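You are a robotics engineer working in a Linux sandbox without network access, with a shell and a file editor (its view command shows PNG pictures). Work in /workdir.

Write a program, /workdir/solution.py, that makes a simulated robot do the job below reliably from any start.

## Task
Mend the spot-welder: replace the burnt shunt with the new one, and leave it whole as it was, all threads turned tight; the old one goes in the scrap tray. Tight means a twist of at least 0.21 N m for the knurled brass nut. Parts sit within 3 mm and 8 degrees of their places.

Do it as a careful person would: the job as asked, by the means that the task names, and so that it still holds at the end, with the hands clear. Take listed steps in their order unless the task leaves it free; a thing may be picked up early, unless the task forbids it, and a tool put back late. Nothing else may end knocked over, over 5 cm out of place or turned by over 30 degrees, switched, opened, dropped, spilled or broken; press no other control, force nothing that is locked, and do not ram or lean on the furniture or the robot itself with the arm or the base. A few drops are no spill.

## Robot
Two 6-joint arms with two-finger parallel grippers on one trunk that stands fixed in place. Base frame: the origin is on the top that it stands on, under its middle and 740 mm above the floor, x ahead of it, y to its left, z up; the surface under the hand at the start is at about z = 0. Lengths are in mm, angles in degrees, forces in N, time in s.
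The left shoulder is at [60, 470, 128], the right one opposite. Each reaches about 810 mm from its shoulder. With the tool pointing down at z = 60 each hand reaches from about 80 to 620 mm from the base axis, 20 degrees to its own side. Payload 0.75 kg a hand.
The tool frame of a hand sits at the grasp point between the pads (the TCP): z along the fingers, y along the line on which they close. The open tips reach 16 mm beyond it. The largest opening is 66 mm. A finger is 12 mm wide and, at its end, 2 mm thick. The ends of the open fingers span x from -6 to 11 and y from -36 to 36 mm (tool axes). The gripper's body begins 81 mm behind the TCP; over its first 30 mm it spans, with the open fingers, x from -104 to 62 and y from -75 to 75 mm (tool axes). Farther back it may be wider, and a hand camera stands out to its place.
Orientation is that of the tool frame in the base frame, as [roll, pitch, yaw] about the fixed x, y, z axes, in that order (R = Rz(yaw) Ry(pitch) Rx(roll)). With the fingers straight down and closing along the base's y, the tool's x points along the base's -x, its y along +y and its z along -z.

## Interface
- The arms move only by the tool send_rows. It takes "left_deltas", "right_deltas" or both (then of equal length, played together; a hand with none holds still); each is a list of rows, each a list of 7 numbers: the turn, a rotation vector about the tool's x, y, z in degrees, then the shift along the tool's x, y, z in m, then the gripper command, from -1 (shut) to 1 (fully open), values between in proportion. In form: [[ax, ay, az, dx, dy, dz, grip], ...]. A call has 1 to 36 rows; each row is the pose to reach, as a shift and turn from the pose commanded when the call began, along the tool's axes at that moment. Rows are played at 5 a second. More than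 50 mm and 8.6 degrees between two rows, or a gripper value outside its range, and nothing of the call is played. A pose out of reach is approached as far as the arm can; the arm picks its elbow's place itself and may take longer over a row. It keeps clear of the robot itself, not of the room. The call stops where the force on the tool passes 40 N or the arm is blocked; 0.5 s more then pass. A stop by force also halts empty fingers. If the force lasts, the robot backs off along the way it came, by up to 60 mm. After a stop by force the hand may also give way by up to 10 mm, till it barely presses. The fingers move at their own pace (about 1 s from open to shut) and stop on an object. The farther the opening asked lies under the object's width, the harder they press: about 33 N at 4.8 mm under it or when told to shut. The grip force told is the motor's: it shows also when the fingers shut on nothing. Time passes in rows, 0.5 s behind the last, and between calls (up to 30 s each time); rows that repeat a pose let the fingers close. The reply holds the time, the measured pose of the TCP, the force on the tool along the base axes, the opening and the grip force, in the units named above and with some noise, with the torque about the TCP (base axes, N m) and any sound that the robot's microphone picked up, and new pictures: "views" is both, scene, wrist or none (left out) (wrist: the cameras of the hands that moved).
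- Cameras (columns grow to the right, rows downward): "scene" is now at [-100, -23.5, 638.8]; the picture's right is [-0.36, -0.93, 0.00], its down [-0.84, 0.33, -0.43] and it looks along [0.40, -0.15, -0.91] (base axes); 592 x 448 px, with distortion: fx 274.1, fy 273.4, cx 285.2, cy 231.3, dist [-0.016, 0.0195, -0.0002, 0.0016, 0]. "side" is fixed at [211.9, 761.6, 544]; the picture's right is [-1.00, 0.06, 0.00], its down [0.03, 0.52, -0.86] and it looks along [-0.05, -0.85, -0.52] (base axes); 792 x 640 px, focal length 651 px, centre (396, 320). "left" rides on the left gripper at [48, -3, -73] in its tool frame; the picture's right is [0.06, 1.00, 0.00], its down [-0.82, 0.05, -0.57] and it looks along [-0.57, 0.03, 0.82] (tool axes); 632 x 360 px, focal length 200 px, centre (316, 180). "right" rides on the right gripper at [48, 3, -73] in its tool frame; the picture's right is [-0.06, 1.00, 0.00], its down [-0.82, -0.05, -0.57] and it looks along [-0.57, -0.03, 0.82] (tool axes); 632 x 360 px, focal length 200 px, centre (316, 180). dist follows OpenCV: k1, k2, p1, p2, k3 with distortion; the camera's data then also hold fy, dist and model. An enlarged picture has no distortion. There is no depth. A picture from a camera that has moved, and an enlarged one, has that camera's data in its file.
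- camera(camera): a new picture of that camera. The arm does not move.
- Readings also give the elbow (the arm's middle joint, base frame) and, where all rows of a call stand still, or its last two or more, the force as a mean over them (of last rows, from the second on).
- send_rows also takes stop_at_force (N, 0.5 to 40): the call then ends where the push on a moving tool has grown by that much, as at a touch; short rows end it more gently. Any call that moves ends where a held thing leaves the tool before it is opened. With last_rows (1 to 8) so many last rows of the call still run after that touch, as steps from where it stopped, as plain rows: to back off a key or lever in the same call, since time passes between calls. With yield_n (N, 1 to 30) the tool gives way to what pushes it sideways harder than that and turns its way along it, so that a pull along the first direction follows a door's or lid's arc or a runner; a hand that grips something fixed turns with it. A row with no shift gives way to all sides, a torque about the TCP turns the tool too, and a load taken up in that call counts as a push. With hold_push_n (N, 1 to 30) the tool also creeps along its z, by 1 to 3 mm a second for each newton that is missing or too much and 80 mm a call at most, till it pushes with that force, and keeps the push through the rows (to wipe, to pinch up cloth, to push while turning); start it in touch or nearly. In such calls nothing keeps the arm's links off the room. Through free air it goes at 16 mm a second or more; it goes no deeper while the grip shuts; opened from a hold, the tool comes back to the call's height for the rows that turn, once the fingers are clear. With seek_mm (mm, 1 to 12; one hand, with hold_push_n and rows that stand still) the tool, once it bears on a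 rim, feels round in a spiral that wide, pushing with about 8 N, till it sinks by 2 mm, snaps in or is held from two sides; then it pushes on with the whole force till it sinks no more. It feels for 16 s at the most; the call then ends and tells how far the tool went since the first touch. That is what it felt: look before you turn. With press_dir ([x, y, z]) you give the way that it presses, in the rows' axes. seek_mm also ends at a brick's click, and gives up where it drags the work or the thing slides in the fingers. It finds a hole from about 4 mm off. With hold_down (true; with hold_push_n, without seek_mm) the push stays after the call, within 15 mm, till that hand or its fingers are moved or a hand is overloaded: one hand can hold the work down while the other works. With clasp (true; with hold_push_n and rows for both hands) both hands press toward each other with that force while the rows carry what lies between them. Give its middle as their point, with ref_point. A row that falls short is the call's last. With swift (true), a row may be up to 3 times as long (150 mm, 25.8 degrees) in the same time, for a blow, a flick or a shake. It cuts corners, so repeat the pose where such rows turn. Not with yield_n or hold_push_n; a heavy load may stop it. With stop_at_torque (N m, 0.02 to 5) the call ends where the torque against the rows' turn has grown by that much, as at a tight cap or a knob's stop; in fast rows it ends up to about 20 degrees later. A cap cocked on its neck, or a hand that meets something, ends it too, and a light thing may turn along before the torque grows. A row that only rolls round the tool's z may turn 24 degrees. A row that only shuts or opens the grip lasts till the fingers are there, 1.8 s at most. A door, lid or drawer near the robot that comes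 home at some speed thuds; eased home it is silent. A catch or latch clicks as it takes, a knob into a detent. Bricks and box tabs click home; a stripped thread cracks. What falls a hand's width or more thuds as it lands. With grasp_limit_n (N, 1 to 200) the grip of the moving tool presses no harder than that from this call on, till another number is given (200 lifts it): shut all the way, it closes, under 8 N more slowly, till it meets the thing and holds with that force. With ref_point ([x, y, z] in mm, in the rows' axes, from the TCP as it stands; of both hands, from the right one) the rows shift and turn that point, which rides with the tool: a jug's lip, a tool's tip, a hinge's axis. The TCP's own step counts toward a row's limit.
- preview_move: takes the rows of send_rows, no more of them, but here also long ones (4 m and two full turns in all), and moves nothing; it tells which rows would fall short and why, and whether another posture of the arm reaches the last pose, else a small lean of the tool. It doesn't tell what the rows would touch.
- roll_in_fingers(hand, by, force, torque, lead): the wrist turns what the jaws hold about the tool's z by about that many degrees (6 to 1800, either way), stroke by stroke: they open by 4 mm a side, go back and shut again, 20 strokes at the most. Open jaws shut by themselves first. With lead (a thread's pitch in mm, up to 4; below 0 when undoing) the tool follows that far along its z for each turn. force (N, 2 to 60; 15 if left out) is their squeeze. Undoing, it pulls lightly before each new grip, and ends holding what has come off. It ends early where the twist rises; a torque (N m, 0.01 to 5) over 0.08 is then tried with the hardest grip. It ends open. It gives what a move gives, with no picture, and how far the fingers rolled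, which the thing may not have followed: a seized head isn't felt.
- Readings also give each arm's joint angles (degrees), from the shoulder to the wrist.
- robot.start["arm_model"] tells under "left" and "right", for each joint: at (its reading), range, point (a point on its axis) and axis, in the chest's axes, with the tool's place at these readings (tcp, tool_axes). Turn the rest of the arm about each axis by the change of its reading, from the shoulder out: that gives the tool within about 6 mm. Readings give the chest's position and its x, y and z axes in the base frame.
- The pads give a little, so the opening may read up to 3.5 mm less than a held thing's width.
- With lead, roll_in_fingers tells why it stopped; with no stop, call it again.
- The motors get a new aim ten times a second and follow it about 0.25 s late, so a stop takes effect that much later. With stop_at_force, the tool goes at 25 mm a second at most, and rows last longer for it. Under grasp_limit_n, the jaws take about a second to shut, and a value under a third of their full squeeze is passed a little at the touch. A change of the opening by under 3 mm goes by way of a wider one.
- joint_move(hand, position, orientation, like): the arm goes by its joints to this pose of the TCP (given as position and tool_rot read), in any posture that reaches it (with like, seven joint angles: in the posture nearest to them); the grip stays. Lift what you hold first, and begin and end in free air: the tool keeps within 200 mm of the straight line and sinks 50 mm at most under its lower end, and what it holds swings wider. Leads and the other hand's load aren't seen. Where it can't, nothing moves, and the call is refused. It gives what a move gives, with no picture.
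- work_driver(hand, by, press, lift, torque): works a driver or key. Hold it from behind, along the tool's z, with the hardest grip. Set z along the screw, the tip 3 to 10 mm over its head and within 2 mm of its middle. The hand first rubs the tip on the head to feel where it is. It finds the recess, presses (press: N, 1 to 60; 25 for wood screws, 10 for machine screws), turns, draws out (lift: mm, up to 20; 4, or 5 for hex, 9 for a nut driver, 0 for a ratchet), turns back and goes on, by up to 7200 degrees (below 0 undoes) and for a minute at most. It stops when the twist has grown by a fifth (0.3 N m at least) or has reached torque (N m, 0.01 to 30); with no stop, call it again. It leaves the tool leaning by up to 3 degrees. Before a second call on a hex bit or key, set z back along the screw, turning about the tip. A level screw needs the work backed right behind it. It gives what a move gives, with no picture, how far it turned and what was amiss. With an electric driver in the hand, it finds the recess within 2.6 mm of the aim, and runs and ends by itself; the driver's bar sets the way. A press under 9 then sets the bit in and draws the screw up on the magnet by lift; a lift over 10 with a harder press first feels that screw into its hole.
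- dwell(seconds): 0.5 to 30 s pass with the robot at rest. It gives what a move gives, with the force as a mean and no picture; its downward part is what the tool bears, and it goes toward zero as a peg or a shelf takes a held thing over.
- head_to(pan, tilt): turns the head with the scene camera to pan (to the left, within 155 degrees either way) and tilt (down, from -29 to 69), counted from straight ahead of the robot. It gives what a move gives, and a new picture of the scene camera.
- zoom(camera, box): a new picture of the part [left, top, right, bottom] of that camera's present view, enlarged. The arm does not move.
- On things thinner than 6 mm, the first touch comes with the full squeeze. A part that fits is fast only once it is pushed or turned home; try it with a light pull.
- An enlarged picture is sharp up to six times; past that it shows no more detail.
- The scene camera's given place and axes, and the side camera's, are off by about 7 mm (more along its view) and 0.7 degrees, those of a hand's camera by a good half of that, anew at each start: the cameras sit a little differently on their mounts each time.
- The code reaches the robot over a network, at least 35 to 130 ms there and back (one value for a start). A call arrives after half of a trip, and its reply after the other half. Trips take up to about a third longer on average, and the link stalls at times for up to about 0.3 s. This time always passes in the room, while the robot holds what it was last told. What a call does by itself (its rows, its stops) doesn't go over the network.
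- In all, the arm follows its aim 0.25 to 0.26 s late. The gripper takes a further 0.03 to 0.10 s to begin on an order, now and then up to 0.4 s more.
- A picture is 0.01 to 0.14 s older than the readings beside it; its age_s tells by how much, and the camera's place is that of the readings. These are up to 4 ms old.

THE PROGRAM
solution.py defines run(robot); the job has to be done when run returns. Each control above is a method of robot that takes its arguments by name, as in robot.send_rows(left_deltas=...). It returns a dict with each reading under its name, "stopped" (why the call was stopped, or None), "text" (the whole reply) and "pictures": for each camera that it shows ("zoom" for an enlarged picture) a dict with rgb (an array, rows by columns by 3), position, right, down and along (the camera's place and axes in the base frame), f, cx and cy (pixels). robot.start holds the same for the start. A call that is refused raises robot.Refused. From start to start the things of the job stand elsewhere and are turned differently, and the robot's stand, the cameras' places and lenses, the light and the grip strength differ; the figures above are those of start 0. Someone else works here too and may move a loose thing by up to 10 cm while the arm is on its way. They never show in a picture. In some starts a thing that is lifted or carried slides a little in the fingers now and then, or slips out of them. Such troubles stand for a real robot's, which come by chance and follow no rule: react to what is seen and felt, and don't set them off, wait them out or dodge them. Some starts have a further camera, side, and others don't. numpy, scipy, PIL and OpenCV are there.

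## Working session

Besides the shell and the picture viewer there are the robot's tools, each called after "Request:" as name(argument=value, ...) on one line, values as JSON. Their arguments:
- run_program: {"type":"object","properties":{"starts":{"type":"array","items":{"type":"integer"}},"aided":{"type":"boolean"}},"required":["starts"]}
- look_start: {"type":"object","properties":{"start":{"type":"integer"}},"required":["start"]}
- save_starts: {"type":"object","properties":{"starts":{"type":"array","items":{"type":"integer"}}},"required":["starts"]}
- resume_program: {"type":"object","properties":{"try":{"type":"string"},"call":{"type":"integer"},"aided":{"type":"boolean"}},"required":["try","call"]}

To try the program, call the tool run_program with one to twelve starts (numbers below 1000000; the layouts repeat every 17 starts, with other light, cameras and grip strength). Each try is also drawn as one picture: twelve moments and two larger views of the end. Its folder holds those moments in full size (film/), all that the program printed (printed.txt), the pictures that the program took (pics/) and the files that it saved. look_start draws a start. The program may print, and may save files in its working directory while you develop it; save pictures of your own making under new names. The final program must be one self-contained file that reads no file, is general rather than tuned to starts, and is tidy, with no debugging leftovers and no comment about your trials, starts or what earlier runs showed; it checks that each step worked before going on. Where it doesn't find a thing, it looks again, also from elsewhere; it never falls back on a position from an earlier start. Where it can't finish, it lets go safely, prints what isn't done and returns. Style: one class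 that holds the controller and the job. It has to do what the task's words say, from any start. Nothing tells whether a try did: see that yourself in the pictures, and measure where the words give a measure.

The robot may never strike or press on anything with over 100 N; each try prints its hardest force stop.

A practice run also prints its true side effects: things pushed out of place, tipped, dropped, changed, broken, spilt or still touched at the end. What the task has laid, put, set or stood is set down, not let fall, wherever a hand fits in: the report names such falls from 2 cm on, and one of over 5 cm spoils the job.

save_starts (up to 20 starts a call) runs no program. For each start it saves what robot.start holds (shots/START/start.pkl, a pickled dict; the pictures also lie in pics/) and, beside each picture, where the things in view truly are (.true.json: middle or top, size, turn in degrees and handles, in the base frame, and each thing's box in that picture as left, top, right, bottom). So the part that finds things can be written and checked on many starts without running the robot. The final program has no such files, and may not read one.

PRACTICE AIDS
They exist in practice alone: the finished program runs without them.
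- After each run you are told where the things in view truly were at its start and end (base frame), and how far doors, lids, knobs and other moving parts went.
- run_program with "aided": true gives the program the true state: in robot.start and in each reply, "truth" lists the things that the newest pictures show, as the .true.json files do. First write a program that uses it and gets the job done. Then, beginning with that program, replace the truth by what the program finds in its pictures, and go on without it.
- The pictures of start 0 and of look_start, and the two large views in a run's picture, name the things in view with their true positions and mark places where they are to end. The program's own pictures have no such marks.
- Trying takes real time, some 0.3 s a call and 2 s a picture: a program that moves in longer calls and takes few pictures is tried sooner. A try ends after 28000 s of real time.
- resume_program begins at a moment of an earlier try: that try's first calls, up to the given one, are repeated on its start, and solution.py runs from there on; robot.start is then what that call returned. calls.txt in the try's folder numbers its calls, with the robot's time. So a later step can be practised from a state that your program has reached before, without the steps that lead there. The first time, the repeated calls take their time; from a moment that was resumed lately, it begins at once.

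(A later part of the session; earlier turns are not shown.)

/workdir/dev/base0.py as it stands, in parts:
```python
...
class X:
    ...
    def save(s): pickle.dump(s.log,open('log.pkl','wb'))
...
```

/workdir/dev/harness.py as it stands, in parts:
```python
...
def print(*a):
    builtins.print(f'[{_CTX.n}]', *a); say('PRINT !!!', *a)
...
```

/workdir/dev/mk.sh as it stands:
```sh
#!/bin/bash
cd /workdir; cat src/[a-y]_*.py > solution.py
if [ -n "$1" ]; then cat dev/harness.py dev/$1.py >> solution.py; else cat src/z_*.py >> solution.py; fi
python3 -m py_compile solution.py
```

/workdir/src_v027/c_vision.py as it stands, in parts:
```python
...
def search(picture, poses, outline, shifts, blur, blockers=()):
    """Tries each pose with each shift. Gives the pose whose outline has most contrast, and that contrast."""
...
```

Request:
run_program(starts=[123,128,138,124], aided=true)

```text
start 123: the program ran to its end; ended at 1429 s after 721 calls; force stops 0; side effects: none; picture: runs/030_start123/film.png
truly, at the start (base frame, mm): new shunt middle [318.0, 439.0, 26.0], turned 50.0 degrees; pressure collar middle [163.0, 105.0, 74.0], turned -90.0 degrees; pressure collar middle [163.0, -25.0, 74.0], turned -90.0 degrees; knurled brass nut middle [163.0, 105.0, 88.0], turned -90.0 degrees; knurled brass nut middle [163.0, -25.0, 88.0], turned -90.0 degrees; burnt shunt middle [163.0, 40.0, 88.0], turned -90.0 degrees; scrap tray top [203.0, -315.0, 4.0], turned -90.0 degrees; mug middle [488.0, -430.0, 48.0], turned 50.0 degrees; leaflet middle [470.0, -4.0, 133.0], turned -83.0 degrees; scrap tray middle [203.0, -315.0, 15.0], turned -90.0 degrees; dust mask middle [488.0, 510.0, 32.0], turned -70.0 degrees
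truly, at the end (base frame, mm): new shunt middle [163.0, 39.0, 88.0], turned 90.0 degrees; pressure collar middle [49.0, 187.0, 6.0], turned -103.0 degrees; pressure collar middle [50.0, -153.0, 6.0], turned -89.0 degrees; knurled brass nut middle [-44.0, 167.0, 9.0], turned 132.0 degrees; knurled brass nut middle [-64.0, -146.0, 9.0], turned -47.0 degrees; burnt shunt middle [204.0, -311.0, 30.0], turned 0.0 degrees; scrap tray top [203.0, -315.0, 4.0], turned -90.0 degrees; mug middle [488.0, -430.0, 48.0], turned 50.0 degrees; dust mask middle [488.0, 510.0, 32.0], turned -70.0 degrees; scrap tray middle [203.0, -315.0, 15.0], turned -90.0 degrees

start 128: the program ran to its end; ended at 1419 s after 724 calls; force stops 0; side effects: none; picture: runs/030_start128/film.png
truly, at the start (base frame, mm): new shunt middle [101.0, 249.0, 26.0], turned -121.0 degrees; pressure collar middle [263.0, 55.0, 74.0], turned -90.0 degrees; pressure collar middle [263.0, -75.0, 74.0], turned -90.0 degrees; knurled brass nut middle [263.0, 55.0, 88.0], turned -90.0 degrees; knurled brass nut middle [263.0, -75.0, 88.0], turned -90.0 degrees; burnt shunt middle [263.0, -10.0, 88.0], turned -90.0 degrees; scrap tray top [303.0, -365.0, 4.0], turned -90.0 degrees; leaflet middle [570.0, -118.0, 133.0], turned -88.0 degrees; scrap tray middle [303.0, -365.0, 15.0], turned -90.0 degrees
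truly, at the end (base frame, mm): new shunt middle [264.0, -11.0, 88.0], turned -90.0 degrees; pressure collar middle [115.0, 140.0, 6.0], turned 62.0 degrees; pressure collar middle [146.0, -86.0, 6.0], turned 94.0 degrees; knurled brass nut middle [163.0, 95.0, 9.0], turned 31.0 degrees; knurled brass nut middle [96.0, -154.0, 9.0], turned 164.0 degrees; burnt shunt middle [304.0, -367.0, 30.0], turned 180.0 degrees; scrap tray top [303.0, -365.0, 4.0], turned -90.0 degrees; scrap tray middle [303.0, -365.0, 15.0], turned -90.0 degrees; dust mask middle [588.0, 460.0, 32.0], turned -70.0 degrees; mug middle [588.0, -480.0, 48.0], turned 50.0 degrees
[404] Starting the step over, as the right collar is not where it was.

start 138: the program ran to its end; ended at 1944 s after 1088 calls; force stops 0; side effects: gun nut1 on the floor; picture: runs/030_start138/film.png
truly, at the start (base frame, mm): new shunt middle [282.0, 305.0, 26.0], turned -151.0 degrees; pressure collar middle [263.0, 5.0, 74.0], turned -90.0 degrees; pressure collar middle [263.0, -125.0, 74.0], turned -90.0 degrees; knurled brass nut middle [263.0, 5.0, 88.0], turned -90.0 degrees; knurled brass nut middle [263.0, -125.0, 88.0], turned -90.0 degrees; burnt shunt middle [263.0, -60.0, 88.0], turned -90.0 degrees; scrap tray top [303.0, -415.0, 4.0], turned -90.0 degrees; leaflet middle [575.0, 37.0, 133.0], turned -103.0 degrees; scrap tray middle [303.0, -415.0, 15.0], turned -90.0 degrees
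truly, at the end (base frame, mm): new shunt middle [263.0, -61.0, 88.0], turned -90.0 degrees; pressure collar middle [151.0, 46.0, 6.0], turned -73.0 degrees; pressure collar middle [147.0, -209.0, 6.0], turned -89.0 degrees; knurled brass nut middle [117.0, 115.0, 9.0], turned -8.0 degrees; knurled brass nut middle [-7271.0, -166.0, -725.0], turned 138.0 degrees; burnt shunt middle [304.0, -414.0, 30.0], turned 0.0 degrees; scrap tray top [303.0, -415.0, 4.0], turned -90.0 degrees; scrap tray middle [303.0, -415.0, 15.0], turned -90.0 degrees; mug middle [588.0, -530.0, 48.0], turned 50.0 degrees; dust mask middle [588.0, 410.0, 32.0], turned -70.0 degrees
[262] Starting the step over, as the fingers missed the right nut.
[281] Starting the step over, as the right nut is not where it was.
[337] Starting the step over, as the fingers missed the right nut.
[377] Starting the step over, as the right nut is not where it was.
[453] Starting the step over, as the right nut is not to be seen.
[484] Starting the step over, as the fingers missed the right nut.
[523] Starting the step over, as the right nut is not where it was.
[581] Starting the step over, as the fingers missed the right nut.
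[615] Starting the step over, as the right nut is not where it was.
[653] Starting the step over, as the right nut is not where it was.
[708] Starting the step over, as the fingers missed the right nut.
[746] FAILED right nut the right nut is not where it was

start 124: the program ran to its end; ended at 1646 s after 972 calls; force stops 0; side effects: gun nut1 on the floor; picture: runs/030_start124/film.png
truly, at the start (base frame, mm): new shunt middle [279.0, 409.0, 26.0], turned -159.0 degrees; pressure collar middle [213.0, 105.0, 74.0], turned -90.0 degrees; pressure collar middle [213.0, -25.0, 74.0], turned -90.0 degrees; knurled brass nut middle [213.0, 105.0, 88.0], turned -90.0 degrees; knurled brass nut middle [213.0, -25.0, 88.0], turned -90.0 degrees; burnt shunt middle [213.0, 40.0, 88.0], turned -90.0 degrees; scrap tray top [253.0, -315.0, 4.0], turned -90.0 degrees; leaflet middle [521.0, 115.0, 133.0], turned -101.0 degrees; scrap tray middle [253.0, -315.0, 15.0], turned -90.0 degrees; dust mask middle [538.0, 510.0, 32.0], turned -70.0 degrees; mug middle [538.0, -430.0, 48.0], turned 50.0 degrees
truly, at the end (base frame, mm): 
[165] Starting the step over, as the left hand met something.
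[349] Starting the step over, as the right nut is not to be seen.
[406] Starting the step over, as the right nut is not to be seen.
[463] Starting the step over, as the right nut is not to be seen.
[519] Starting the step over, as the right nut is not to be seen.
[576] Starting the step over, as the right nut is not to be seen.
[632] FAILED right nut the right nut is not to be seen
```

```bash
cd /workdir && dev/mk.sh && for s in 138 124; do echo == $s; awk '/see_through lay_aside right nut/{f=1} f' runs/030_start$s/out.txt | grep -E "DROP|truth knurled|PRINT|slipped|recognise right|merits|look_at right|grasp_for" | awk '/DROP/{g=1} g' | head -13 | cut -c1-190; done; echo; grep -B6 "met something" runs/030_start124/out.txt | cut -c1-260
```

```text
== 138
[207] !!! DROP right nut row 9 of 36
[208] truth knurled brass nut [-3682.0, -1434.0, -725.0] yaw 27.0 tilt 90 [-744.0, -706.0]
[209] truth knurled brass nut [-4169.0, -1685.0, -725.0] yaw 27.0 tilt 90 [-746.0, -704.0]
[210] truth knurled brass nut [-4986.0, -2106.0, -725.0] yaw -153.0 tilt 90 [-744.0, -706.0]
[210] Starting the step over, as the right nut slipped from the fingers.
[211] truth knurled brass nut [-5039.0, -2127.0, -723.0] yaw -20.0 tilt 103 [-745.0, -701.0]
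[212] truth knurled brass nut [-5091.0, -2109.0, -725.0] yaw -39.0 tilt 90 [-744.0, -705.0]
[213] truth knurled brass nut [-5682.0, -1591.0, -725.0] yaw -41.0 tilt 90 [-746.0, -704.0]
[214] truth knurled brass nut [-6774.0, -618.0, -725.0] yaw 138.0 tilt 90 [-745.0, -705.0]
[215] truth knurled brass nut [-6789.0, -604.0, -725.0] yaw -42.0 tilt 90 [-743.0, -707.0]
[216] truth knurled brass nut [-6820.0, -576.0, -725.0] yaw -42.0 tilt 90 [-741.0, -709.0]
[217] truth knurled brass nut [-6960.0, -450.0, -725.0] yaw -42.0 tilt 90 [-742.0, -708.0]
[218] truth knurled brass nut [-7086.0, -335.0, -725.0] yaw -42.0 tilt 90 [-742.0, -707.0]
== 124
[289] !!! DROP right nut row 6 of 36
[290] truth knurled brass nut [410.0, -986.0, -725.0] yaw 177.0 tilt 90 [-741.0, -709.0]
[291] truth knurled brass nut [580.0, -994.0, -725.0] yaw 177.0 tilt 90 [-743.0, -707.0]
[292] truth knurled brass nut [718.0, -1002.0, -725.0] yaw 38.0 tilt 90 [-743.0, -707.0]
[292] Starting the step over, as the right nut slipped from the fingers.
[299] merits 40 t179 [ 0 -67 76] 33 t89 [ -5 -70 83] 22 t179 [ -2 -65 74] 18 t62 [ 12 -67 64]
[299] !!! recognise right nut False [-111.99 -167.29 131.94] 49.6 tilt 1
[308] !!! look_at right nut False [-111.99 -167.29 131.94] 49.6 tilt 1
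[309] !!! look_at right nut False [-111.99 -167.29 131.94] 49.6 tilt 1
[310] !!! look_at right nut False [-111.99 -167.29 131.94] 49.6 tilt 1
[311] !!! look_at right nut False [-111.99 -167.29 131.94] 49.6 tilt 1
[312] !!! look_at right nut False [-111.99 -167.29 131.94] 49.6 tilt 1
[317] merits 35 t90 [ 1 -66 74] 20 t89 [ 0 -70 73] 11 t54 [ 11 -67 61] 9 t151 [ 8 -67 62]

[162] fit 81 sight share 0.33 12 moved [ 0.53 -1.83 -0.27 1.86 -2.01 -1. ] sd [3.22 1.81 1.63 5.58 7.4 8.67]
[162] !!! sight left False
[163] fit 82 look_at share 0.82 107 moved [ 0.38 -0.32 0.82 0.27 0.07 0.28] sd [0.71 0.81 0.52 0.31 0.27 0.39]
[163] === look_at left left nut True [-104.76 258.14 15.08] -39.6 tilt 90
[164] L call<glide  t 307.8 [-67.2 283.8 62.3] z [-32.5 -18.6] F [2.0, 0.1, 4.4] Tz 0.0 w 45.3 0.0 q6 -119.5 
[165] L call<glide  t 309.0 [-74.2 278.8 52.6] z [-32.5 -18.6] F [0.9, 1.0, 2.7] Tz 0.01 w 45.3 0.0 q6 -119.9  left hand out of reach, approached as far as the arm can: row 3 (row 3: the arm would meet the robot's body; short by 6.0 mm and 0.0 degrees)
[165] PRINT !!! Starting the step over, as the left hand met something.
```

```bash
cd /workdir && dev/mk.sh && cp solution.py tmp/solution_031.py && rm -rf src_v031 && cp -r src src_v031 && md5sum solution.py && tail -4 solution.py && grep -c -i -E "truth|open\(|pickle|imwrite|harness" solution.py; diff tmp/solution_027.py solution.py | grep -c '^[<>]'
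```

```text
33a50f726a424d78bd3394b5a302d2a2  solution.py


def run(robot):
    WelderRepair(robot).mend()
0
16
```

Request:
run_program(starts=[5100,5101,5102,5103,5104,5105,5106,5107,5108])

```text
start 5100: the program ran to its end; ended at 1260 s after 694 calls; force stops 0; side effects: none; picture: runs/031_start5100/film.png
truly, at the start (base frame, mm): new shunt middle [88.0, 121.0, 26.0], turned -96.0 degrees; pressure collar middle [263.0, 105.0, 74.0], turned -90.0 degrees; pressure collar middle [263.0, -25.0, 74.0], turned -90.0 degrees; knurled brass nut middle [263.0, 105.0, 88.0], turned -90.0 degrees; knurled brass nut middle [263.0, -25.0, 88.0], turned -90.0 degrees; burnt shunt middle [263.0, 40.0, 88.0], turned -90.0 degrees; scrap tray top [303.0, -315.0, 4.0], turned -90.0 degrees; scrap tray middle [303.0, -315.0, 15.0], turned -90.0 degrees; leaflet middle [578.0, -45.0, 133.0], turned -103.0 degrees; mug middle [588.0, -430.0, 48.0], turned 50.0 degrees
truly, at the end (base frame, mm): new shunt middle [264.0, 39.0, 88.0], turned -90.0 degrees; pressure collar middle [264.0, 105.0, 73.0], turned -45.0 degrees; pressure collar middle [264.0, -25.0, 73.0], turned -149.0 degrees; knurled brass nut middle [263.0, 105.0, 87.0], turned -49.0 degrees; knurled brass nut middle [263.0, -25.0, 87.0], turned 83.0 degrees; burnt shunt middle [304.0, -315.0, 30.0], turned 0.0 degrees; scrap tray top [303.0, -315.0, 4.0], turned -90.0 degrees; scrap tray middle [303.0, -315.0, 15.0], turned -90.0 degrees; mug middle [588.0, -430.0, 48.0], turned 50.0 degrees; dust mask middle [588.0, 510.0, 32.0], turned -70.0 degrees
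The welder is mended; the left nut took 0.38 N m, the right nut took 0.38 N m

start 5101: the program ran to its end; ended at 1276 s after 703 calls; force stops 0; side effects: none; picture: runs/031_start5101/film.png
truly, at the start (base frame, mm): new shunt middle [377.0, 237.0, 26.0], turned -43.0 degrees; pressure collar middle [263.0, 5.0, 74.0], turned -90.0 degrees; pressure collar middle [263.0, -125.0, 74.0], turned -90.0 degrees; knurled brass nut middle [263.0, 5.0, 88.0], turned -90.0 degrees; knurled brass nut middle [263.0, -125.0, 88.0], turned -90.0 degrees; burnt shunt middle [263.0, -60.0, 88.0], turned -90.0 degrees; scrap tray top [303.0, -415.0, 4.0], turned -90.0 degrees; leaflet middle [568.0, -105.0, 133.0], turned -94.0 degrees; scrap tray middle [303.0, -415.0, 15.0], turned -90.0 degrees
truly, at the end (base frame, mm): new shunt middle [262.0, -60.0, 88.0], turned 90.0 degrees; pressure collar middle [264.0, 4.0, 73.0], turned -35.0 degrees; pressure collar middle [263.0, -124.0, 73.0], turned -106.0 degrees; knurled brass nut middle [263.0, 5.0, 87.0], turned -22.0 degrees; knurled brass nut middle [263.0, -125.0, 87.0], turned 72.0 degrees; burnt shunt middle [303.0, -414.0, 30.0], turned 0.0 degrees; scrap tray top [303.0, -415.0, 4.0], turned -90.0 degrees; scrap tray middle [303.0, -415.0, 15.0], turned -90.0 degrees; mug middle [588.0, -530.0, 48.0], turned 50.0 degrees; dust mask middle [588.0, 410.0, 32.0], turned -70.0 degrees
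Starting the step over, as the left nut is not where it was.
The welder is mended; the left nut took 0.37 N m, the right nut took 0.37 N m

start 5102: the program ran to its end; ended at 1216 s after 696 calls; force stops 0; side effects: none; picture: runs/031_start5102/film.png
truly, at the start (base frame, mm): new shunt middle [283.0, 305.0, 26.0], turned -151.0 degrees; pressure collar middle [263.0, 5.0, 74.0], turned -90.0 degrees; pressure collar middle [263.0, -125.0, 74.0], turned -90.0 degrees; knurled brass nut middle [263.0, 5.0, 88.0], turned -90.0 degrees; knurled brass nut middle [263.0, -125.0, 88.0], turned -90.0 degrees; burnt shunt middle [263.0, -60.0, 88.0], turned -90.0 degrees; scrap tray top [303.0, -415.0, 4.0], turned -90.0 degrees; scrap tray middle [303.0, -415.0, 15.0], turned -90.0 degrees; leaflet middle [575.0, 37.0, 133.0], turned -103.0 degrees
truly, at the end (base frame, mm): new shunt middle [263.0, -60.0, 88.0], turned -90.0 degrees; pressure collar middle [263.0, 4.0, 73.0], turned -34.0 degrees; pressure collar middle [263.0, -125.0, 73.0], turned -150.0 degrees; knurled brass nut middle [263.0, 5.0, 87.0], turned 164.0 degrees; knurled brass nut middle [263.0, -125.0, 87.0], turned 82.0 degrees; burnt shunt middle [302.0, -415.0, 30.0], turned 0.0 degrees; scrap tray top [303.0, -415.0, 4.0], turned -90.0 degrees; scrap tray middle [303.0, -415.0, 15.0], turned -90.0 degrees; mug middle [588.0, -530.0, 48.0], turned 50.0 degrees; dust mask middle [588.0, 410.0, 32.0], turned -70.0 degrees
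The welder is mended; the left nut took 0.35 N m, the right nut took 0.43 N m

start 5103: the program ran to its end; ended at 1233 s after 722 calls; force stops 0; side effects: none; picture: runs/031_start5103/film.png
truly, at the start (base frame, mm): new shunt middle [379.0, 278.0, 26.0], turned 20.0 degrees; pressure collar middle [263.0, 5.0, 74.0], turned -90.0 degrees; pressure collar middle [263.0, -125.0, 74.0], turned -90.0 degrees; knurled brass nut middle [263.0, 5.0, 88.0], turned -90.0 degrees; knurled brass nut middle [263.0, -125.0, 88.0], turned -90.0 degrees; burnt shunt middle [263.0, -60.0, 88.0], turned -90.0 degrees; scrap tray top [303.0, -415.0, 4.0], turned -90.0 degrees; scrap tray middle [303.0, -415.0, 15.0], turned -90.0 degrees; leaflet middle [557.0, -189.0, 133.0], turned -91.0 degrees; mug middle [588.0, -530.0, 48.0], turned 50.0 degrees
truly, at the end (base frame, mm): new shunt middle [263.0, -61.0, 88.0], turned 90.0 degrees; pressure collar middle [263.0, 4.0, 73.0], turned -31.0 degrees; pressure collar middle [263.0, -124.0, 73.0], turned -146.0 degrees; knurled brass nut middle [263.0, 5.0, 87.0], turned 166.0 degrees; knurled brass nut middle [263.0, -125.0, 87.0], turned -129.0 degrees; burnt shunt middle [303.0, -414.0, 30.0], turned 0.0 degrees; scrap tray top [303.0, -415.0, 4.0], turned -90.0 degrees; scrap tray middle [303.0, -415.0, 15.0], turned -90.0 degrees; mug middle [588.0, -530.0, 48.0], turned 50.0 degrees; dust mask middle [588.0, 410.0, 32.0], turned -70.0 degrees; leaflet middle [557.0, -189.0, 133.0], turned -91.0 degrees
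Starting the step over, as the right nut slipped from the fingers.
The welder is mended; the left nut took 0.35 N m, the right nut took 0.40 N m

start 5104: the program ran to its end; ended at 1170 s after 679 calls; force stops 0; side effects: none; picture: runs/031_start5104/film.png
truly, at the start (base frame, mm): new shunt middle [318.0, 439.0, 26.0], turned 50.0 degrees; pressure collar middle [163.0, 105.0, 74.0], turned -90.0 degrees; pressure collar middle [163.0, -25.0, 74.0], turned -90.0 degrees; knurled brass nut middle [163.0, 105.0, 88.0], turned -90.0 degrees; knurled brass nut middle [163.0, -25.0, 88.0], turned -90.0 degrees; burnt shunt middle [163.0, 40.0, 88.0], turned -90.0 degrees; scrap tray top [203.0, -315.0, 4.0], turned -90.0 degrees; mug middle [488.0, -430.0, 48.0], turned 50.0 degrees; dust mask middle [488.0, 510.0, 32.0], turned -70.0 degrees; scrap tray middle [203.0, -315.0, 15.0], turned -90.0 degrees; leaflet middle [470.0, -4.0, 133.0], turned -83.0 degrees
truly, at the end (base frame, mm): new shunt middle [163.0, 39.0, 88.0], turned 90.0 degrees; pressure collar middle [164.0, 105.0, 73.0], turned -32.0 degrees; pressure collar middle [163.0, -24.0, 73.0], turned -105.0 degrees; knurled brass nut middle [163.0, 105.0, 87.0], turned -58.0 degrees; knurled brass nut middle [163.0, -25.0, 87.0], turned 44.0 degrees; burnt shunt middle [200.0, -315.0, 30.0], turned 0.0 degrees; scrap tray top [203.0, -315.0, 4.0], turned -90.0 degrees; dust mask middle [488.0, 510.0, 32.0], turned -70.0 degrees; mug middle [488.0, -430.0, 48.0], turned 50.0 degrees; scrap tray middle [203.0, -315.0, 15.0], turned -90.0 degrees
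The welder is mended; the left nut took 0.37 N m, the right nut took 0.44 N m

start 5105: the program ran to its end; ended at 1606 s after 794 calls; force stops 0; side effects: none; picture: runs/031_start5105/film.png
truly, at the start (base frame, mm): new shunt middle [279.0, 409.0, 26.0], turned -159.0 degrees; pressure collar middle [213.0, 105.0, 74.0], turned -90.0 degrees; pressure collar middle [213.0, -25.0, 74.0], turned -90.0 degrees; knurled brass nut middle [213.0, 105.0, 88.0], turned -90.0 degrees; knurled brass nut middle [213.0, -25.0, 88.0], turned -90.0 degrees; burnt shunt middle [213.0, 40.0, 88.0], turned -90.0 degrees; scrap tray top [253.0, -315.0, 4.0], turned -90.0 degrees; leaflet middle [521.0, 115.0, 133.0], turned -101.0 degrees; scrap tray middle [253.0, -315.0, 15.0], turned -90.0 degrees; dust mask middle [538.0, 510.0, 32.0], turned -70.0 degrees
truly, at the end (base frame, mm): new shunt middle [213.0, 39.0, 88.0], turned -90.0 degrees; pressure collar middle [214.0, 105.0, 73.0], turned -32.0 degrees; pressure collar middle [213.0, -24.0, 73.0], turned -147.0 degrees; knurled brass nut middle [213.0, 105.0, 87.0], turned -61.0 degrees; knurled brass nut middle [213.0, -25.0, 87.0], turned 55.0 degrees; burnt shunt middle [254.0, -313.0, 30.0], turned -180.0 degrees; scrap tray top [253.0, -315.0, 4.0], turned -90.0 degrees; scrap tray middle [253.0, -315.0, 15.0], turned -90.0 degrees; dust mask middle [538.0, 510.0, 32.0], turned -70.0 degrees; mug middle [538.0, -430.0, 48.0], turned 50.0 degrees
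Starting the step over, as the burnt shunt slipped from the fingers.
The welder is mended; the left nut took 0.37 N m, the right nut took 0.39 N m

start 5106: the program ran to its end; ended at 1273 s after 703 calls; force stops 0; side effects: none; picture: runs/031_start5106/film.png
truly, at the start (base frame, mm): new shunt middle [278.0, 365.0, 26.0], turned -34.0 degrees; pressure collar middle [213.0, 105.0, 74.0], turned -90.0 degrees; pressure collar middle [213.0, -25.0, 74.0], turned -90.0 degrees; knurled brass nut middle [213.0, 105.0, 88.0], turned -90.0 degrees; knurled brass nut middle [213.0, -25.0, 88.0], turned -90.0 degrees; burnt shunt middle [213.0, 40.0, 88.0], turned -90.0 degrees; scrap tray top [253.0, -315.0, 4.0], turned -90.0 degrees; leaflet middle [538.0, -57.0, 133.0], turned -80.0 degrees; scrap tray middle [253.0, -315.0, 15.0], turned -90.0 degrees; dust mask middle [538.0, 510.0, 32.0], turned -70.0 degrees
truly, at the end (base frame, mm): new shunt middle [213.0, 39.0, 88.0], turned 90.0 degrees; pressure collar middle [213.0, 104.0, 73.0], turned -31.0 degrees; pressure collar middle [213.0, -24.0, 73.0], turned -148.0 degrees; knurled brass nut middle [213.0, 105.0, 87.0], turned -63.0 degrees; knurled brass nut middle [213.0, -25.0, 87.0], turned 73.0 degrees; burnt shunt middle [253.0, -314.0, 30.0], turned 0.0 degrees; scrap tray top [253.0, -315.0, 4.0], turned -90.0 degrees; scrap tray middle [253.0, -315.0, 15.0], turned -90.0 degrees; mug middle [538.0, -430.0, 48.0], turned 50.0 degrees; dust mask middle [538.0, 510.0, 32.0], turned -70.0 degrees
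The welder is mended; the left nut took 0.36 N m, the right nut took 0.48 N m

start 5107: the program ran to its end; ended at 1460 s after 787 calls; force stops 0; side effects: none; picture: runs/031_start5107/film.png
truly, at the start (base frame, mm): new shunt middle [241.0, 345.0, 26.0], turned 125.0 degrees; pressure collar middle [263.0, 55.0, 74.0], turned -90.0 degrees; pressure collar middle [263.0, -75.0, 74.0], turned -90.0 degrees; knurled brass nut middle [263.0, 55.0, 88.0], turned -90.0 degrees; knurled brass nut middle [263.0, -75.0, 88.0], turned -90.0 degrees; burnt shunt middle [263.0, -10.0, 88.0], turned -90.0 degrees; scrap tray top [303.0, -365.0, 4.0], turned -90.0 degrees; scrap tray middle [303.0, -365.0, 15.0], turned -90.0 degrees; leaflet middle [621.0, 62.0, 133.0], turned -89.0 degrees
truly, at the end (base frame, mm): new shunt middle [263.0, -10.0, 88.0], turned -90.0 degrees; pressure collar middle [263.0, 56.0, 73.0], turned -32.0 degrees; pressure collar middle [263.0, -75.0, 73.0], turned 108.0 degrees; knurled brass nut middle [263.0, 55.0, 87.0], turned -105.0 degrees; knurled brass nut middle [263.0, -75.0, 87.0], turned 88.0 degrees; burnt shunt middle [306.0, -365.0, 30.0], turned 0.0 degrees; scrap tray top [303.0, -365.0, 4.0], turned -90.0 degrees; scrap tray middle [303.0, -365.0, 15.0], turned -90.0 degrees; mug middle [588.0, -480.0, 48.0], turned 50.0 degrees; dust mask middle [588.0, 460.0, 32.0], turned -70.0 degrees
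Starting the step over, as the right collar slipped from the fingers.
Starting the step over, as the right collar is not where it was.
Starting the step over, as the right collar slipped from the fingers.
Starting the step over, as the left nut slipped from the fingers.
The welder is mended; the left nut took 0.41 N m, the right nut took 0.36 N m

start 5108: the program ran to its end; ended at 757 s after 468 calls; force stops 0; side effects: gun nut0 on the floor; picture: runs/031_start5108/film.png
truly, at the start (base frame, mm): new shunt middle [244.0, 359.0, 26.0], turned -152.0 degrees; pressure collar middle [263.0, 155.0, 74.0], turned -90.0 degrees; pressure collar middle [263.0, 25.0, 74.0], turned -90.0 degrees; knurled brass nut middle [263.0, 155.0, 88.0], turned -90.0 degrees; knurled brass nut middle [263.0, 25.0, 88.0], turned -90.0 degrees; burnt shunt middle [263.0, 90.0, 88.0], turned -90.0 degrees; scrap tray top [303.0, -265.0, 4.0], turned -90.0 degrees; dust mask middle [588.0, 560.0, 32.0], turned -70.0 degrees; scrap tray middle [303.0, -265.0, 15.0], turned -90.0 degrees; leaflet middle [614.0, 99.0, 133.0], turned -89.0 degrees; mug middle [588.0, -380.0, 48.0], turned 50.0 degrees
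truly, at the end (base frame, mm): new shunt middle [244.0, 359.0, 26.0], turned -152.0 degrees; pressure collar middle [263.0, 155.0, 74.0], turned -90.0 degrees; pressure collar middle [263.0, 25.0, 74.0], turned -90.0 degrees; knurled brass nut middle [-1721.0, -1937.0, -731.0], turned 160.0 degrees; knurled brass nut middle [263.0, 25.0, 88.0], turned -90.0 degrees; burnt shunt middle [263.0, 90.0, 88.0], turned -90.0 degrees; scrap tray top [303.0, -265.0, 4.0], turned -90.0 degrees; scrap tray middle [303.0, -265.0, 15.0], turned -90.0 degrees; dust mask middle [588.0, 560.0, 32.0], turned -70.0 degrees; mug middle [588.0, -380.0, 48.0], turned 50.0 degrees
Starting the step over, as the left nut slipped from the fingers.
Starting the step over, as the left nut is not where it was.
Starting the step over, as the left nut is not where it was.
Starting the step over, as the left nut is not where it was.
Starting the step over, as the left nut is not where it was.
Starting the step over, as the left nut is not where it was.
Starting the step over, as the left nut is not to be seen.
Starting the step over, as the fingers missed the left nut.
Giving up, as the left nut is not where it was. Not done: lay aside the left nut, lay aside the right nut, lay aside the right collar, lay aside the left collar, scrap the burnt shunt, put on the new shunt, put on the left collar, put on the right collar, screw on the right nut, screw on the left nut.
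```

```bash
cd /workdir && python3 - <<'E'
import glob,re
from PIL import Image, ImageDraw
fs=sorted(glob.glob('runs/031_start5108/pics/*_zoom.png'),key=lambda f:int(re.search(r'(\d+)_zoom',f)[1]))
fs=[f for f in fs if int(re.search(r'(\d+)_zoom',f)[1])>=48][:24]
W,H=266,200
im=Image.new('RGB',(W*6,H*4))
for k,f in enumerate(fs):
    p=Image.open(f).convert('RGB'); p.thumbnail((W,H))
    d=ImageDraw.Draw(p); d.rectangle((0,0,26,12),fill='black'); d.text((2,0),f.split('/')[-1][:3],fill='white')
    im.paste(p,((k%6)*W,(k//6)*H))
im.save('tmp/m.png')
L=[l.split() for l in open('runs/031_start5108/calls.txt')]
prev=0; out=[]
for l in L:
    n,t,c=int(l[0]),float(l[1]),l[3]
    if 84<=n<=125: out.append(f"{n}:{'Z' if c=='zoom' else round(t-prev,1)}"+(' '+' '.join(l[4:]) if l[4:] else ''))
    prev=t
print(' '.join(out))
E
ls runs/031_start5108/film
```

```text
84:1.0 85:0.8 86:1.5 87:4.0 88:1.6 89:1.6 90:1.6 91:Z 92:Z 93:2.2 94:3.1 95:0.8 96:1.3 97:1.8 98:4.8 99:Z 100:Z 101:Z 102:Z 103:Z 104:Z 105:7.2 106:0.8 107:1.8 108:Z 109:Z 110:Z 111:5.2 112:Z 113:Z 114:Z 115:Z 116:Z 117:Z 118:5.3 119:0.7 120:1.2 121:Z 122:Z 123:11.0 124:1.2 125:0.8
00_0s.png
01_31s.png
02_70s.png
03_93s.png
04_120s.png
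05_170s.png
06_213s.png
07_327s.png
08_407s.png
09_505s.png
10_702s.png
11_757s.png
```

View /workdir/tmp/m.png

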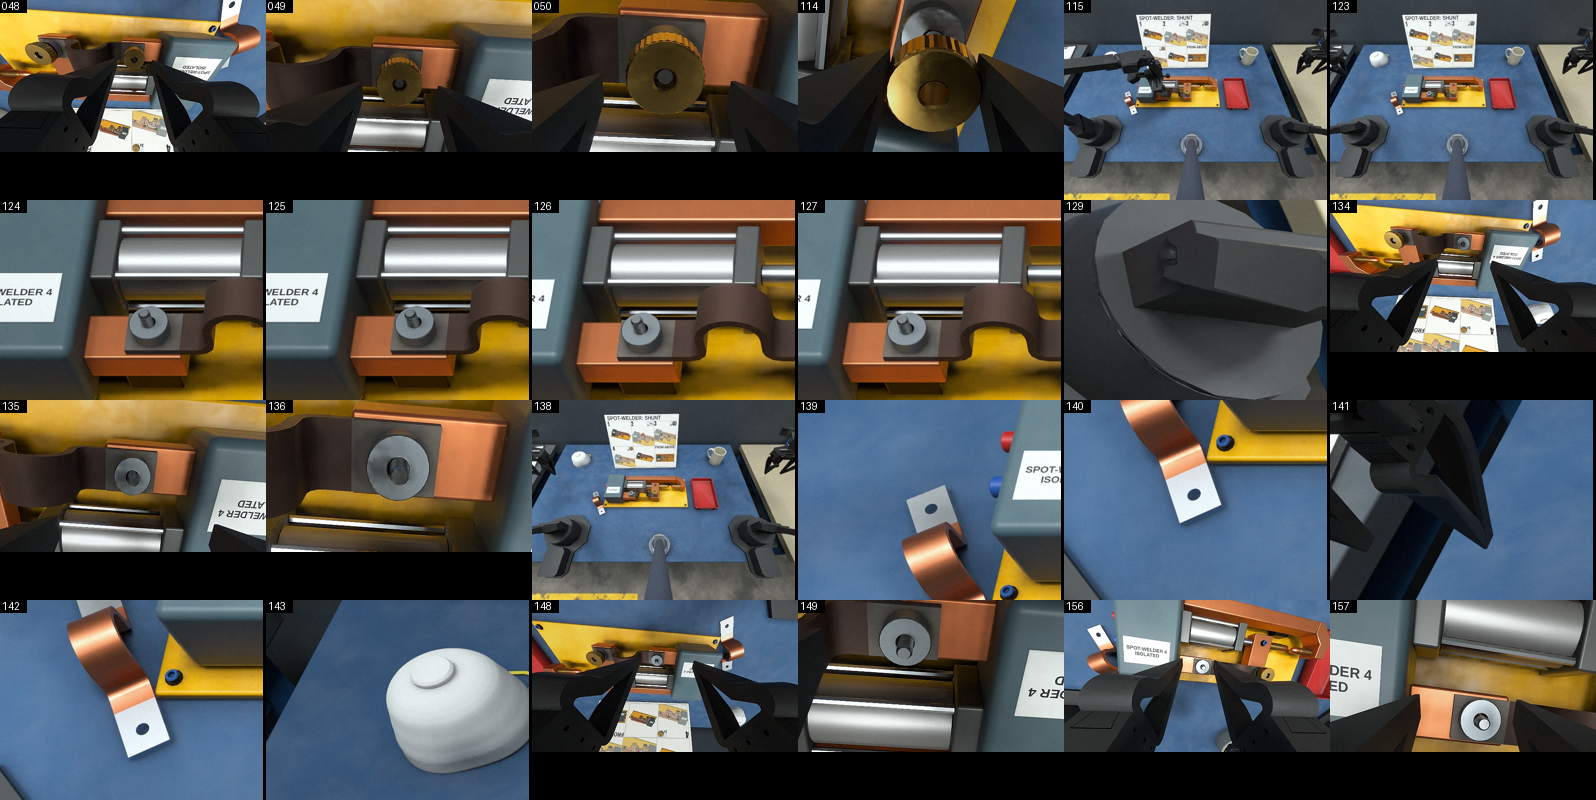

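```bash
cd /workdir && cat dev/exp20.py | head -50; python3 - <<'E'
import glob,re,numpy as np
for f in sorted(glob.glob('runs/0[23]*/out.txt')):
    L=open(f).read().split('\n')
    for i,l in enumerate(L):
        m=re.search(r'DROP (\w+) nut row (\d+) of (\d+)',l)
        if not m: continue
        def pos(it):
            for x in it:
                q=re.match(r'\[\d+\] [LR] (\S+) .*? t [\d.]+ \[(.*?)\]',x)
                if q: return q[1],np.array(q[2].split(),float).round().astype(int)
        a=pos(L[i::-1]); b=pos(L[i:])
        T=[re.search(r'nut \[(.*?)\].*tilt (\d+)',x) for x in L[i:i+22] if 'truth knurled' in x]
        print(f[5:-8],m[1][0],m[2],m[3],b[0][5:16],a[1],b[1],'->',T[-1][1] if T else None,T[-1][2] if T else '')
E
```

```text
class Data(Dropper):
    def true_of(self, part):
        key = {'nut': 'nut', 'collar': 'collar'}.get(part.name.split()[1], part.name)
        c = [o for o in self.truth if key in o['name'] and 'centre' in o]
        others = [q.pose[:3, 3] for q in self.parts if q is not part and q.shape is part.shape and q.pose is not None]
        if part.shape.round: c = [o for o in c if norm((self.mine(o['centre']) - others[0])[:2]) > 14]
        return c[0] if c else None
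    def mine(self, c): return apply(self.welder, np.array(c) - self.mid)
    def go(self):
        self.mid = np.array([o['centre'] for o in self.truth if o['name'] == 'burnt shunt'][0]) * (1, 1, 0)
        rng = np.random.default_rng(int(abs(self.state['left_position'][0] * 1000 + self.state['right_position'][1] * 10)))
        self.survey()
        for part in self.nuts + self.collars[::-1] + [self.burnt, self.spare]:
            arm = part.arm
            try:
                self.rest(self.left); self.rest(self.right)
                if part is not self.spare and any(q.on_stud and q.shape.seat > part.shape.seat and (part is self.burnt or q.arm is arm) for q in self.parts): continue
                self.picture(); n0 = _CTX.n
                for attempt in range(3):
                    self.fuse = rng.uniform(0, 50) if rng.random() < 0.5 and not attempt and part is not self.spare else rng.uniform(30, 200 if part is not self.spare else 450)
                    try:
                        if part is self.spare: self.put_on(part)
                        elif part is self.burnt: self.scrap(part)
                        else: self.lay_aside(part)
                        break
                    except RuntimeError as e:
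                        say('!!!', e); last = part.pose
                    self.rest(arm); self.picture(); n1 = _CTX.n
                    o = self.true_of(part)
                    if o is None: say('!!! HIDDEN', part.name); builtins.print('hidden', part.name); part.pose = None; break
                    c = self.mine(o['centre']); part.pose = level(c - (0, 0, part.shape.height / 2))
                    builtins.print(part.name, 'from', (inv(self.welder) @ last)[:3, 3].round(), 'to', np.array(o['centre']) - self.mid, o['yaw'], o['tilt'])
                    if norm((c - part.seat[:3, 3])[:2]) < 3 and o['tilt'] < 5 and o['foot_top_z'][0] < 90: part.on_stud = True; continue
                    self.picture(None, c + rng.normal(0, 4, 3), 2 * part.shape.half[1] + (60 if part.shape.round else 110)); n2 = _CTX.n
                    n3 = None
                    for a in (arm, self.left if arm is self.right else self.right):
                        view = downward((c[0], c[1], 160))
                        if self.solve(a, view) is not None and norm(c[:2]) > 150:
                            self.travel(a, view); self.set_grip(a, 66); self.sight(a)
                            self.picture(a, c, 2 * part.shape.half[1] + 50); n3 = _CTX.n
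                            break
                    with open('cases.pkl', 'ab') as f: pickle.dump(dict(part=part.name, n=(n0, n1, n2, n3), truth=o, centre=c, last=last), f)
                    break
            except (RuntimeError, self.robot.Refused) as e:
                say('!!! skip', e); builtins.print('skip', part.name, e)
                if arm.load: self.let_go(arm)
def run(robot):
    d = Data(robot); d.truth = robot.start.get('truth'); d.tell(); d.go()
021_start120 l 0 7 glide [  0  64 120] [ -1  64 150] -> 263.0, 5.0, 95.0 0
021_start120 l 11 22 swing [ -1  64 150] [-116  148  148] -> 263.0, -125.0, 89.0 0
021_start120 r 18 36 swing [ -2 -68 147] [-103 -136  153] -> 225.0, -147.0, 19.0 0
021_start121 l 3 10 glide [ -1  65 120] [ -1  64 150] -> 263.0, 5.0, 95.0 0
021_start121 l 11 22 swing [ -1  68 152] [-110  149  149] -> 263.0, -125.0, 89.0 0
021_start121 r 3 10 glide [ -2 -67 121] [ -2 -68 149] -> 454.0, 511.0, -725.0 90
021_start122 l 5 21 swing [  0  67 150] [-117  148  151] -> 263.0, -125.0, 89.0 0
021_start122 r 3 10 glide [ -2 -66 120] [ -2 -67 148] -> -1618.0, 826.0, -725.0 90
021_start123 l 1 8 glide [ -1  65 120] [  0  66 152] -> 98.0, 137.0, 13.0 159
021_start123 r 1 8 glide [  0 -66 121] [  0 -69 149] -> 221.0, -231.0, 9.0 180
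021_start124 l 4 21 swing [ -2  69 149] [-116  147  151] -> 65.0, 117.0, 9.0 180
021_start124 r 23 36 swing [  0 -67 148] [ -97 -152  155] -> 106.0, -72.0, 9.0 0
021_start125 l 0 7 glide [  0  67 121] [  0  68 151] -> 240.0, 127.0, 25.0 82
021_start125 r 2 9 glide [  0 -65 122] [  0 -66 151] -> 193.0, -238.0, 9.0 0
021_start126 l 0 21 swing [ -1  68 148] [-112  145  151] -> 250.0, 86.0, 76.0 170
021_start126 r 2 9 glide [  0 -66 121] [ -1 -67 149] -> 230.0, -156.0, 19.0 0
021_start127 l 4 23 swing [  0  65 150] [-115  148  151] -> 263.0, 25.0, 89.0 0
021_start127 r 3 10 glide [  0 -63 120] [  1 -62 151] -> 285.0, 56.0, 19.0 0
021_start128 l 2 22 swing [ -2  69 146] [-115  148  150] -> 250.0, 87.0, 71.0 180
021_start128 r 7 36 swing [  0 -66 146] [-102 -134  153] -> 184.0, -99.0, 9.0 0
021_start129 l 18 25 swing [ -1  67 147] [-114  149  150] -> 164.0, 33.0, 15.0 90
021_start129 r 5 36 swing [  1 -65 149] [-100 -133  152] -> -383.0, 3480.0, -725.0 90
021_start130 l 1 8 glide [  0  66 121] [  0  68 149] -> 216.0, 135.0, 76.0 156
021_start130 r 2 9 glide [  0 -65 119] [  0 -66 148] -> 190.0, -108.0, 19.0 0
021_start131 l 6 21 swing [ -2  68 147] [-116  148  152] -> 263.0, -75.0, 89.0 0
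021_start131 r 30 36 swing [ -2 -67 150] [-101 -133  154] -> 180.0, -130.0, 9.0 0
023_start123 l 1 8 glide [  0  66 121] [  0  66 149] -> 163.0, 105.0, 95.0 0
023_start123 r 3 10 glide [ -1 -67 124] [ -1 -69 150] -> 147.0, -235.0, 15.0 90
023_start124 l 3 21 swing [ -1  66 145] [-115  149  153] -> -12.0, 97.0, 15.0 90
023_start124 r 8 36 swing [  0 -64 148] [-100 -150  155] -> 191.0, -41.0, 19.0 180
023_start128 l 2 22 swing [ -1  65 148] [-116  148  152] -> 89.0, 180.0, 15.0 90
023_start128 r 23 36 swing [  0 -67 146] [-102 -133  154] -> 189.0, -46.0, 15.0 90
023_start129 l 18 25 swing [ -1  67 148] [-112  150  150] -> 161.0, 160.0, 9.0 180
023_start129 r 1 8 glide [ -2 -66 120] [ -2 -66 150] -> 263.0, -75.0, 95.0 0
026_start123 l 1 8 glide [  0  66 124] [  0  66 149] -> 163.0, 105.0, 95.0 0
026_start123 r 2 27 glide [  0 -65 123] [  0 -65 278] -> 175.0, -158.0, 19.0 180
026_start124 l 3 21 swing [ -2  67 148] [-116  146  151] -> 177.0, 126.0, 19.0 0
026_start124 r 7 36 swing [ -1 -67 148] [-100 -152  153] -> 6.0, -74.0, 9.0 180
026_start128 l 0 22 swing [  0  64 149] [-114  145  151] -> 263.0, 55.0, 95.0 0
026_start128 r 24 36 swing [ -1 -66 148] [-101 -134  153] -> 129.0, 34.0, 15.0 90
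026_start136 l 8 23 swing [ -1  67 148] [-112  206  152] -> 195.0, 263.0, 9.0 180
026_start136 r 0 7 glide [ -2 -67 121] [ -2 -70 149] -> 207.0, -235.0, 9.0 180
026_start137 l 13 22 swing [  0  66 149] [-116  149  150] -> 154.0, 61.0, 9.0 180
026_start137 r 1 8 glide [ -1 -66 122] [ -1 -68 149] -> 85.0, -261.0, 9.0 180
026_start138 l 16 23 swing [ -1  66 148] [-116  149  149] -> 204.0, -335.0, 15.0 90
026_start138 r 8 36 swing [ -2 -67 148] [-100 -134  155] -> 186.0, -321.0, 15.0 90
030_start123 l 1 8 glide [  0  66 120] [  1  67 150] -> 166.0, 137.0, 71.0 180
030_start123 r 3 10 glide [ -1 -67 119] [ -1 -69 150] -> 209.0, -192.0, 19.0 180
030_start124 l 3 21 swing [ -1  66 151] [-115  147  151] -> 95.0, 91.0, 9.0 180
030_start124 r 6 36 swing [  0 -64 150] [-113 -168  152] -> 718.0, -1002.0, -725.0 90
030_start128 l 0 22 swing [  0  66 150] [-114  148  151] -> 256.0, 87.0, 71.0 180
030_start128 r 24 36 swing [ -1 -68 146] [ -98 -134  153] -> 153.0, -109.0, 9.0 0
030_start138 l 16 23 swing [ -1  67 148] [-117  149  150] -> 170.0, 71.0, 9.0 0
030_start138 r 9 36 swing [ -3 -70 147] [ -99 -135  154] -> -7166.0, -263.0, -725.0 90
```

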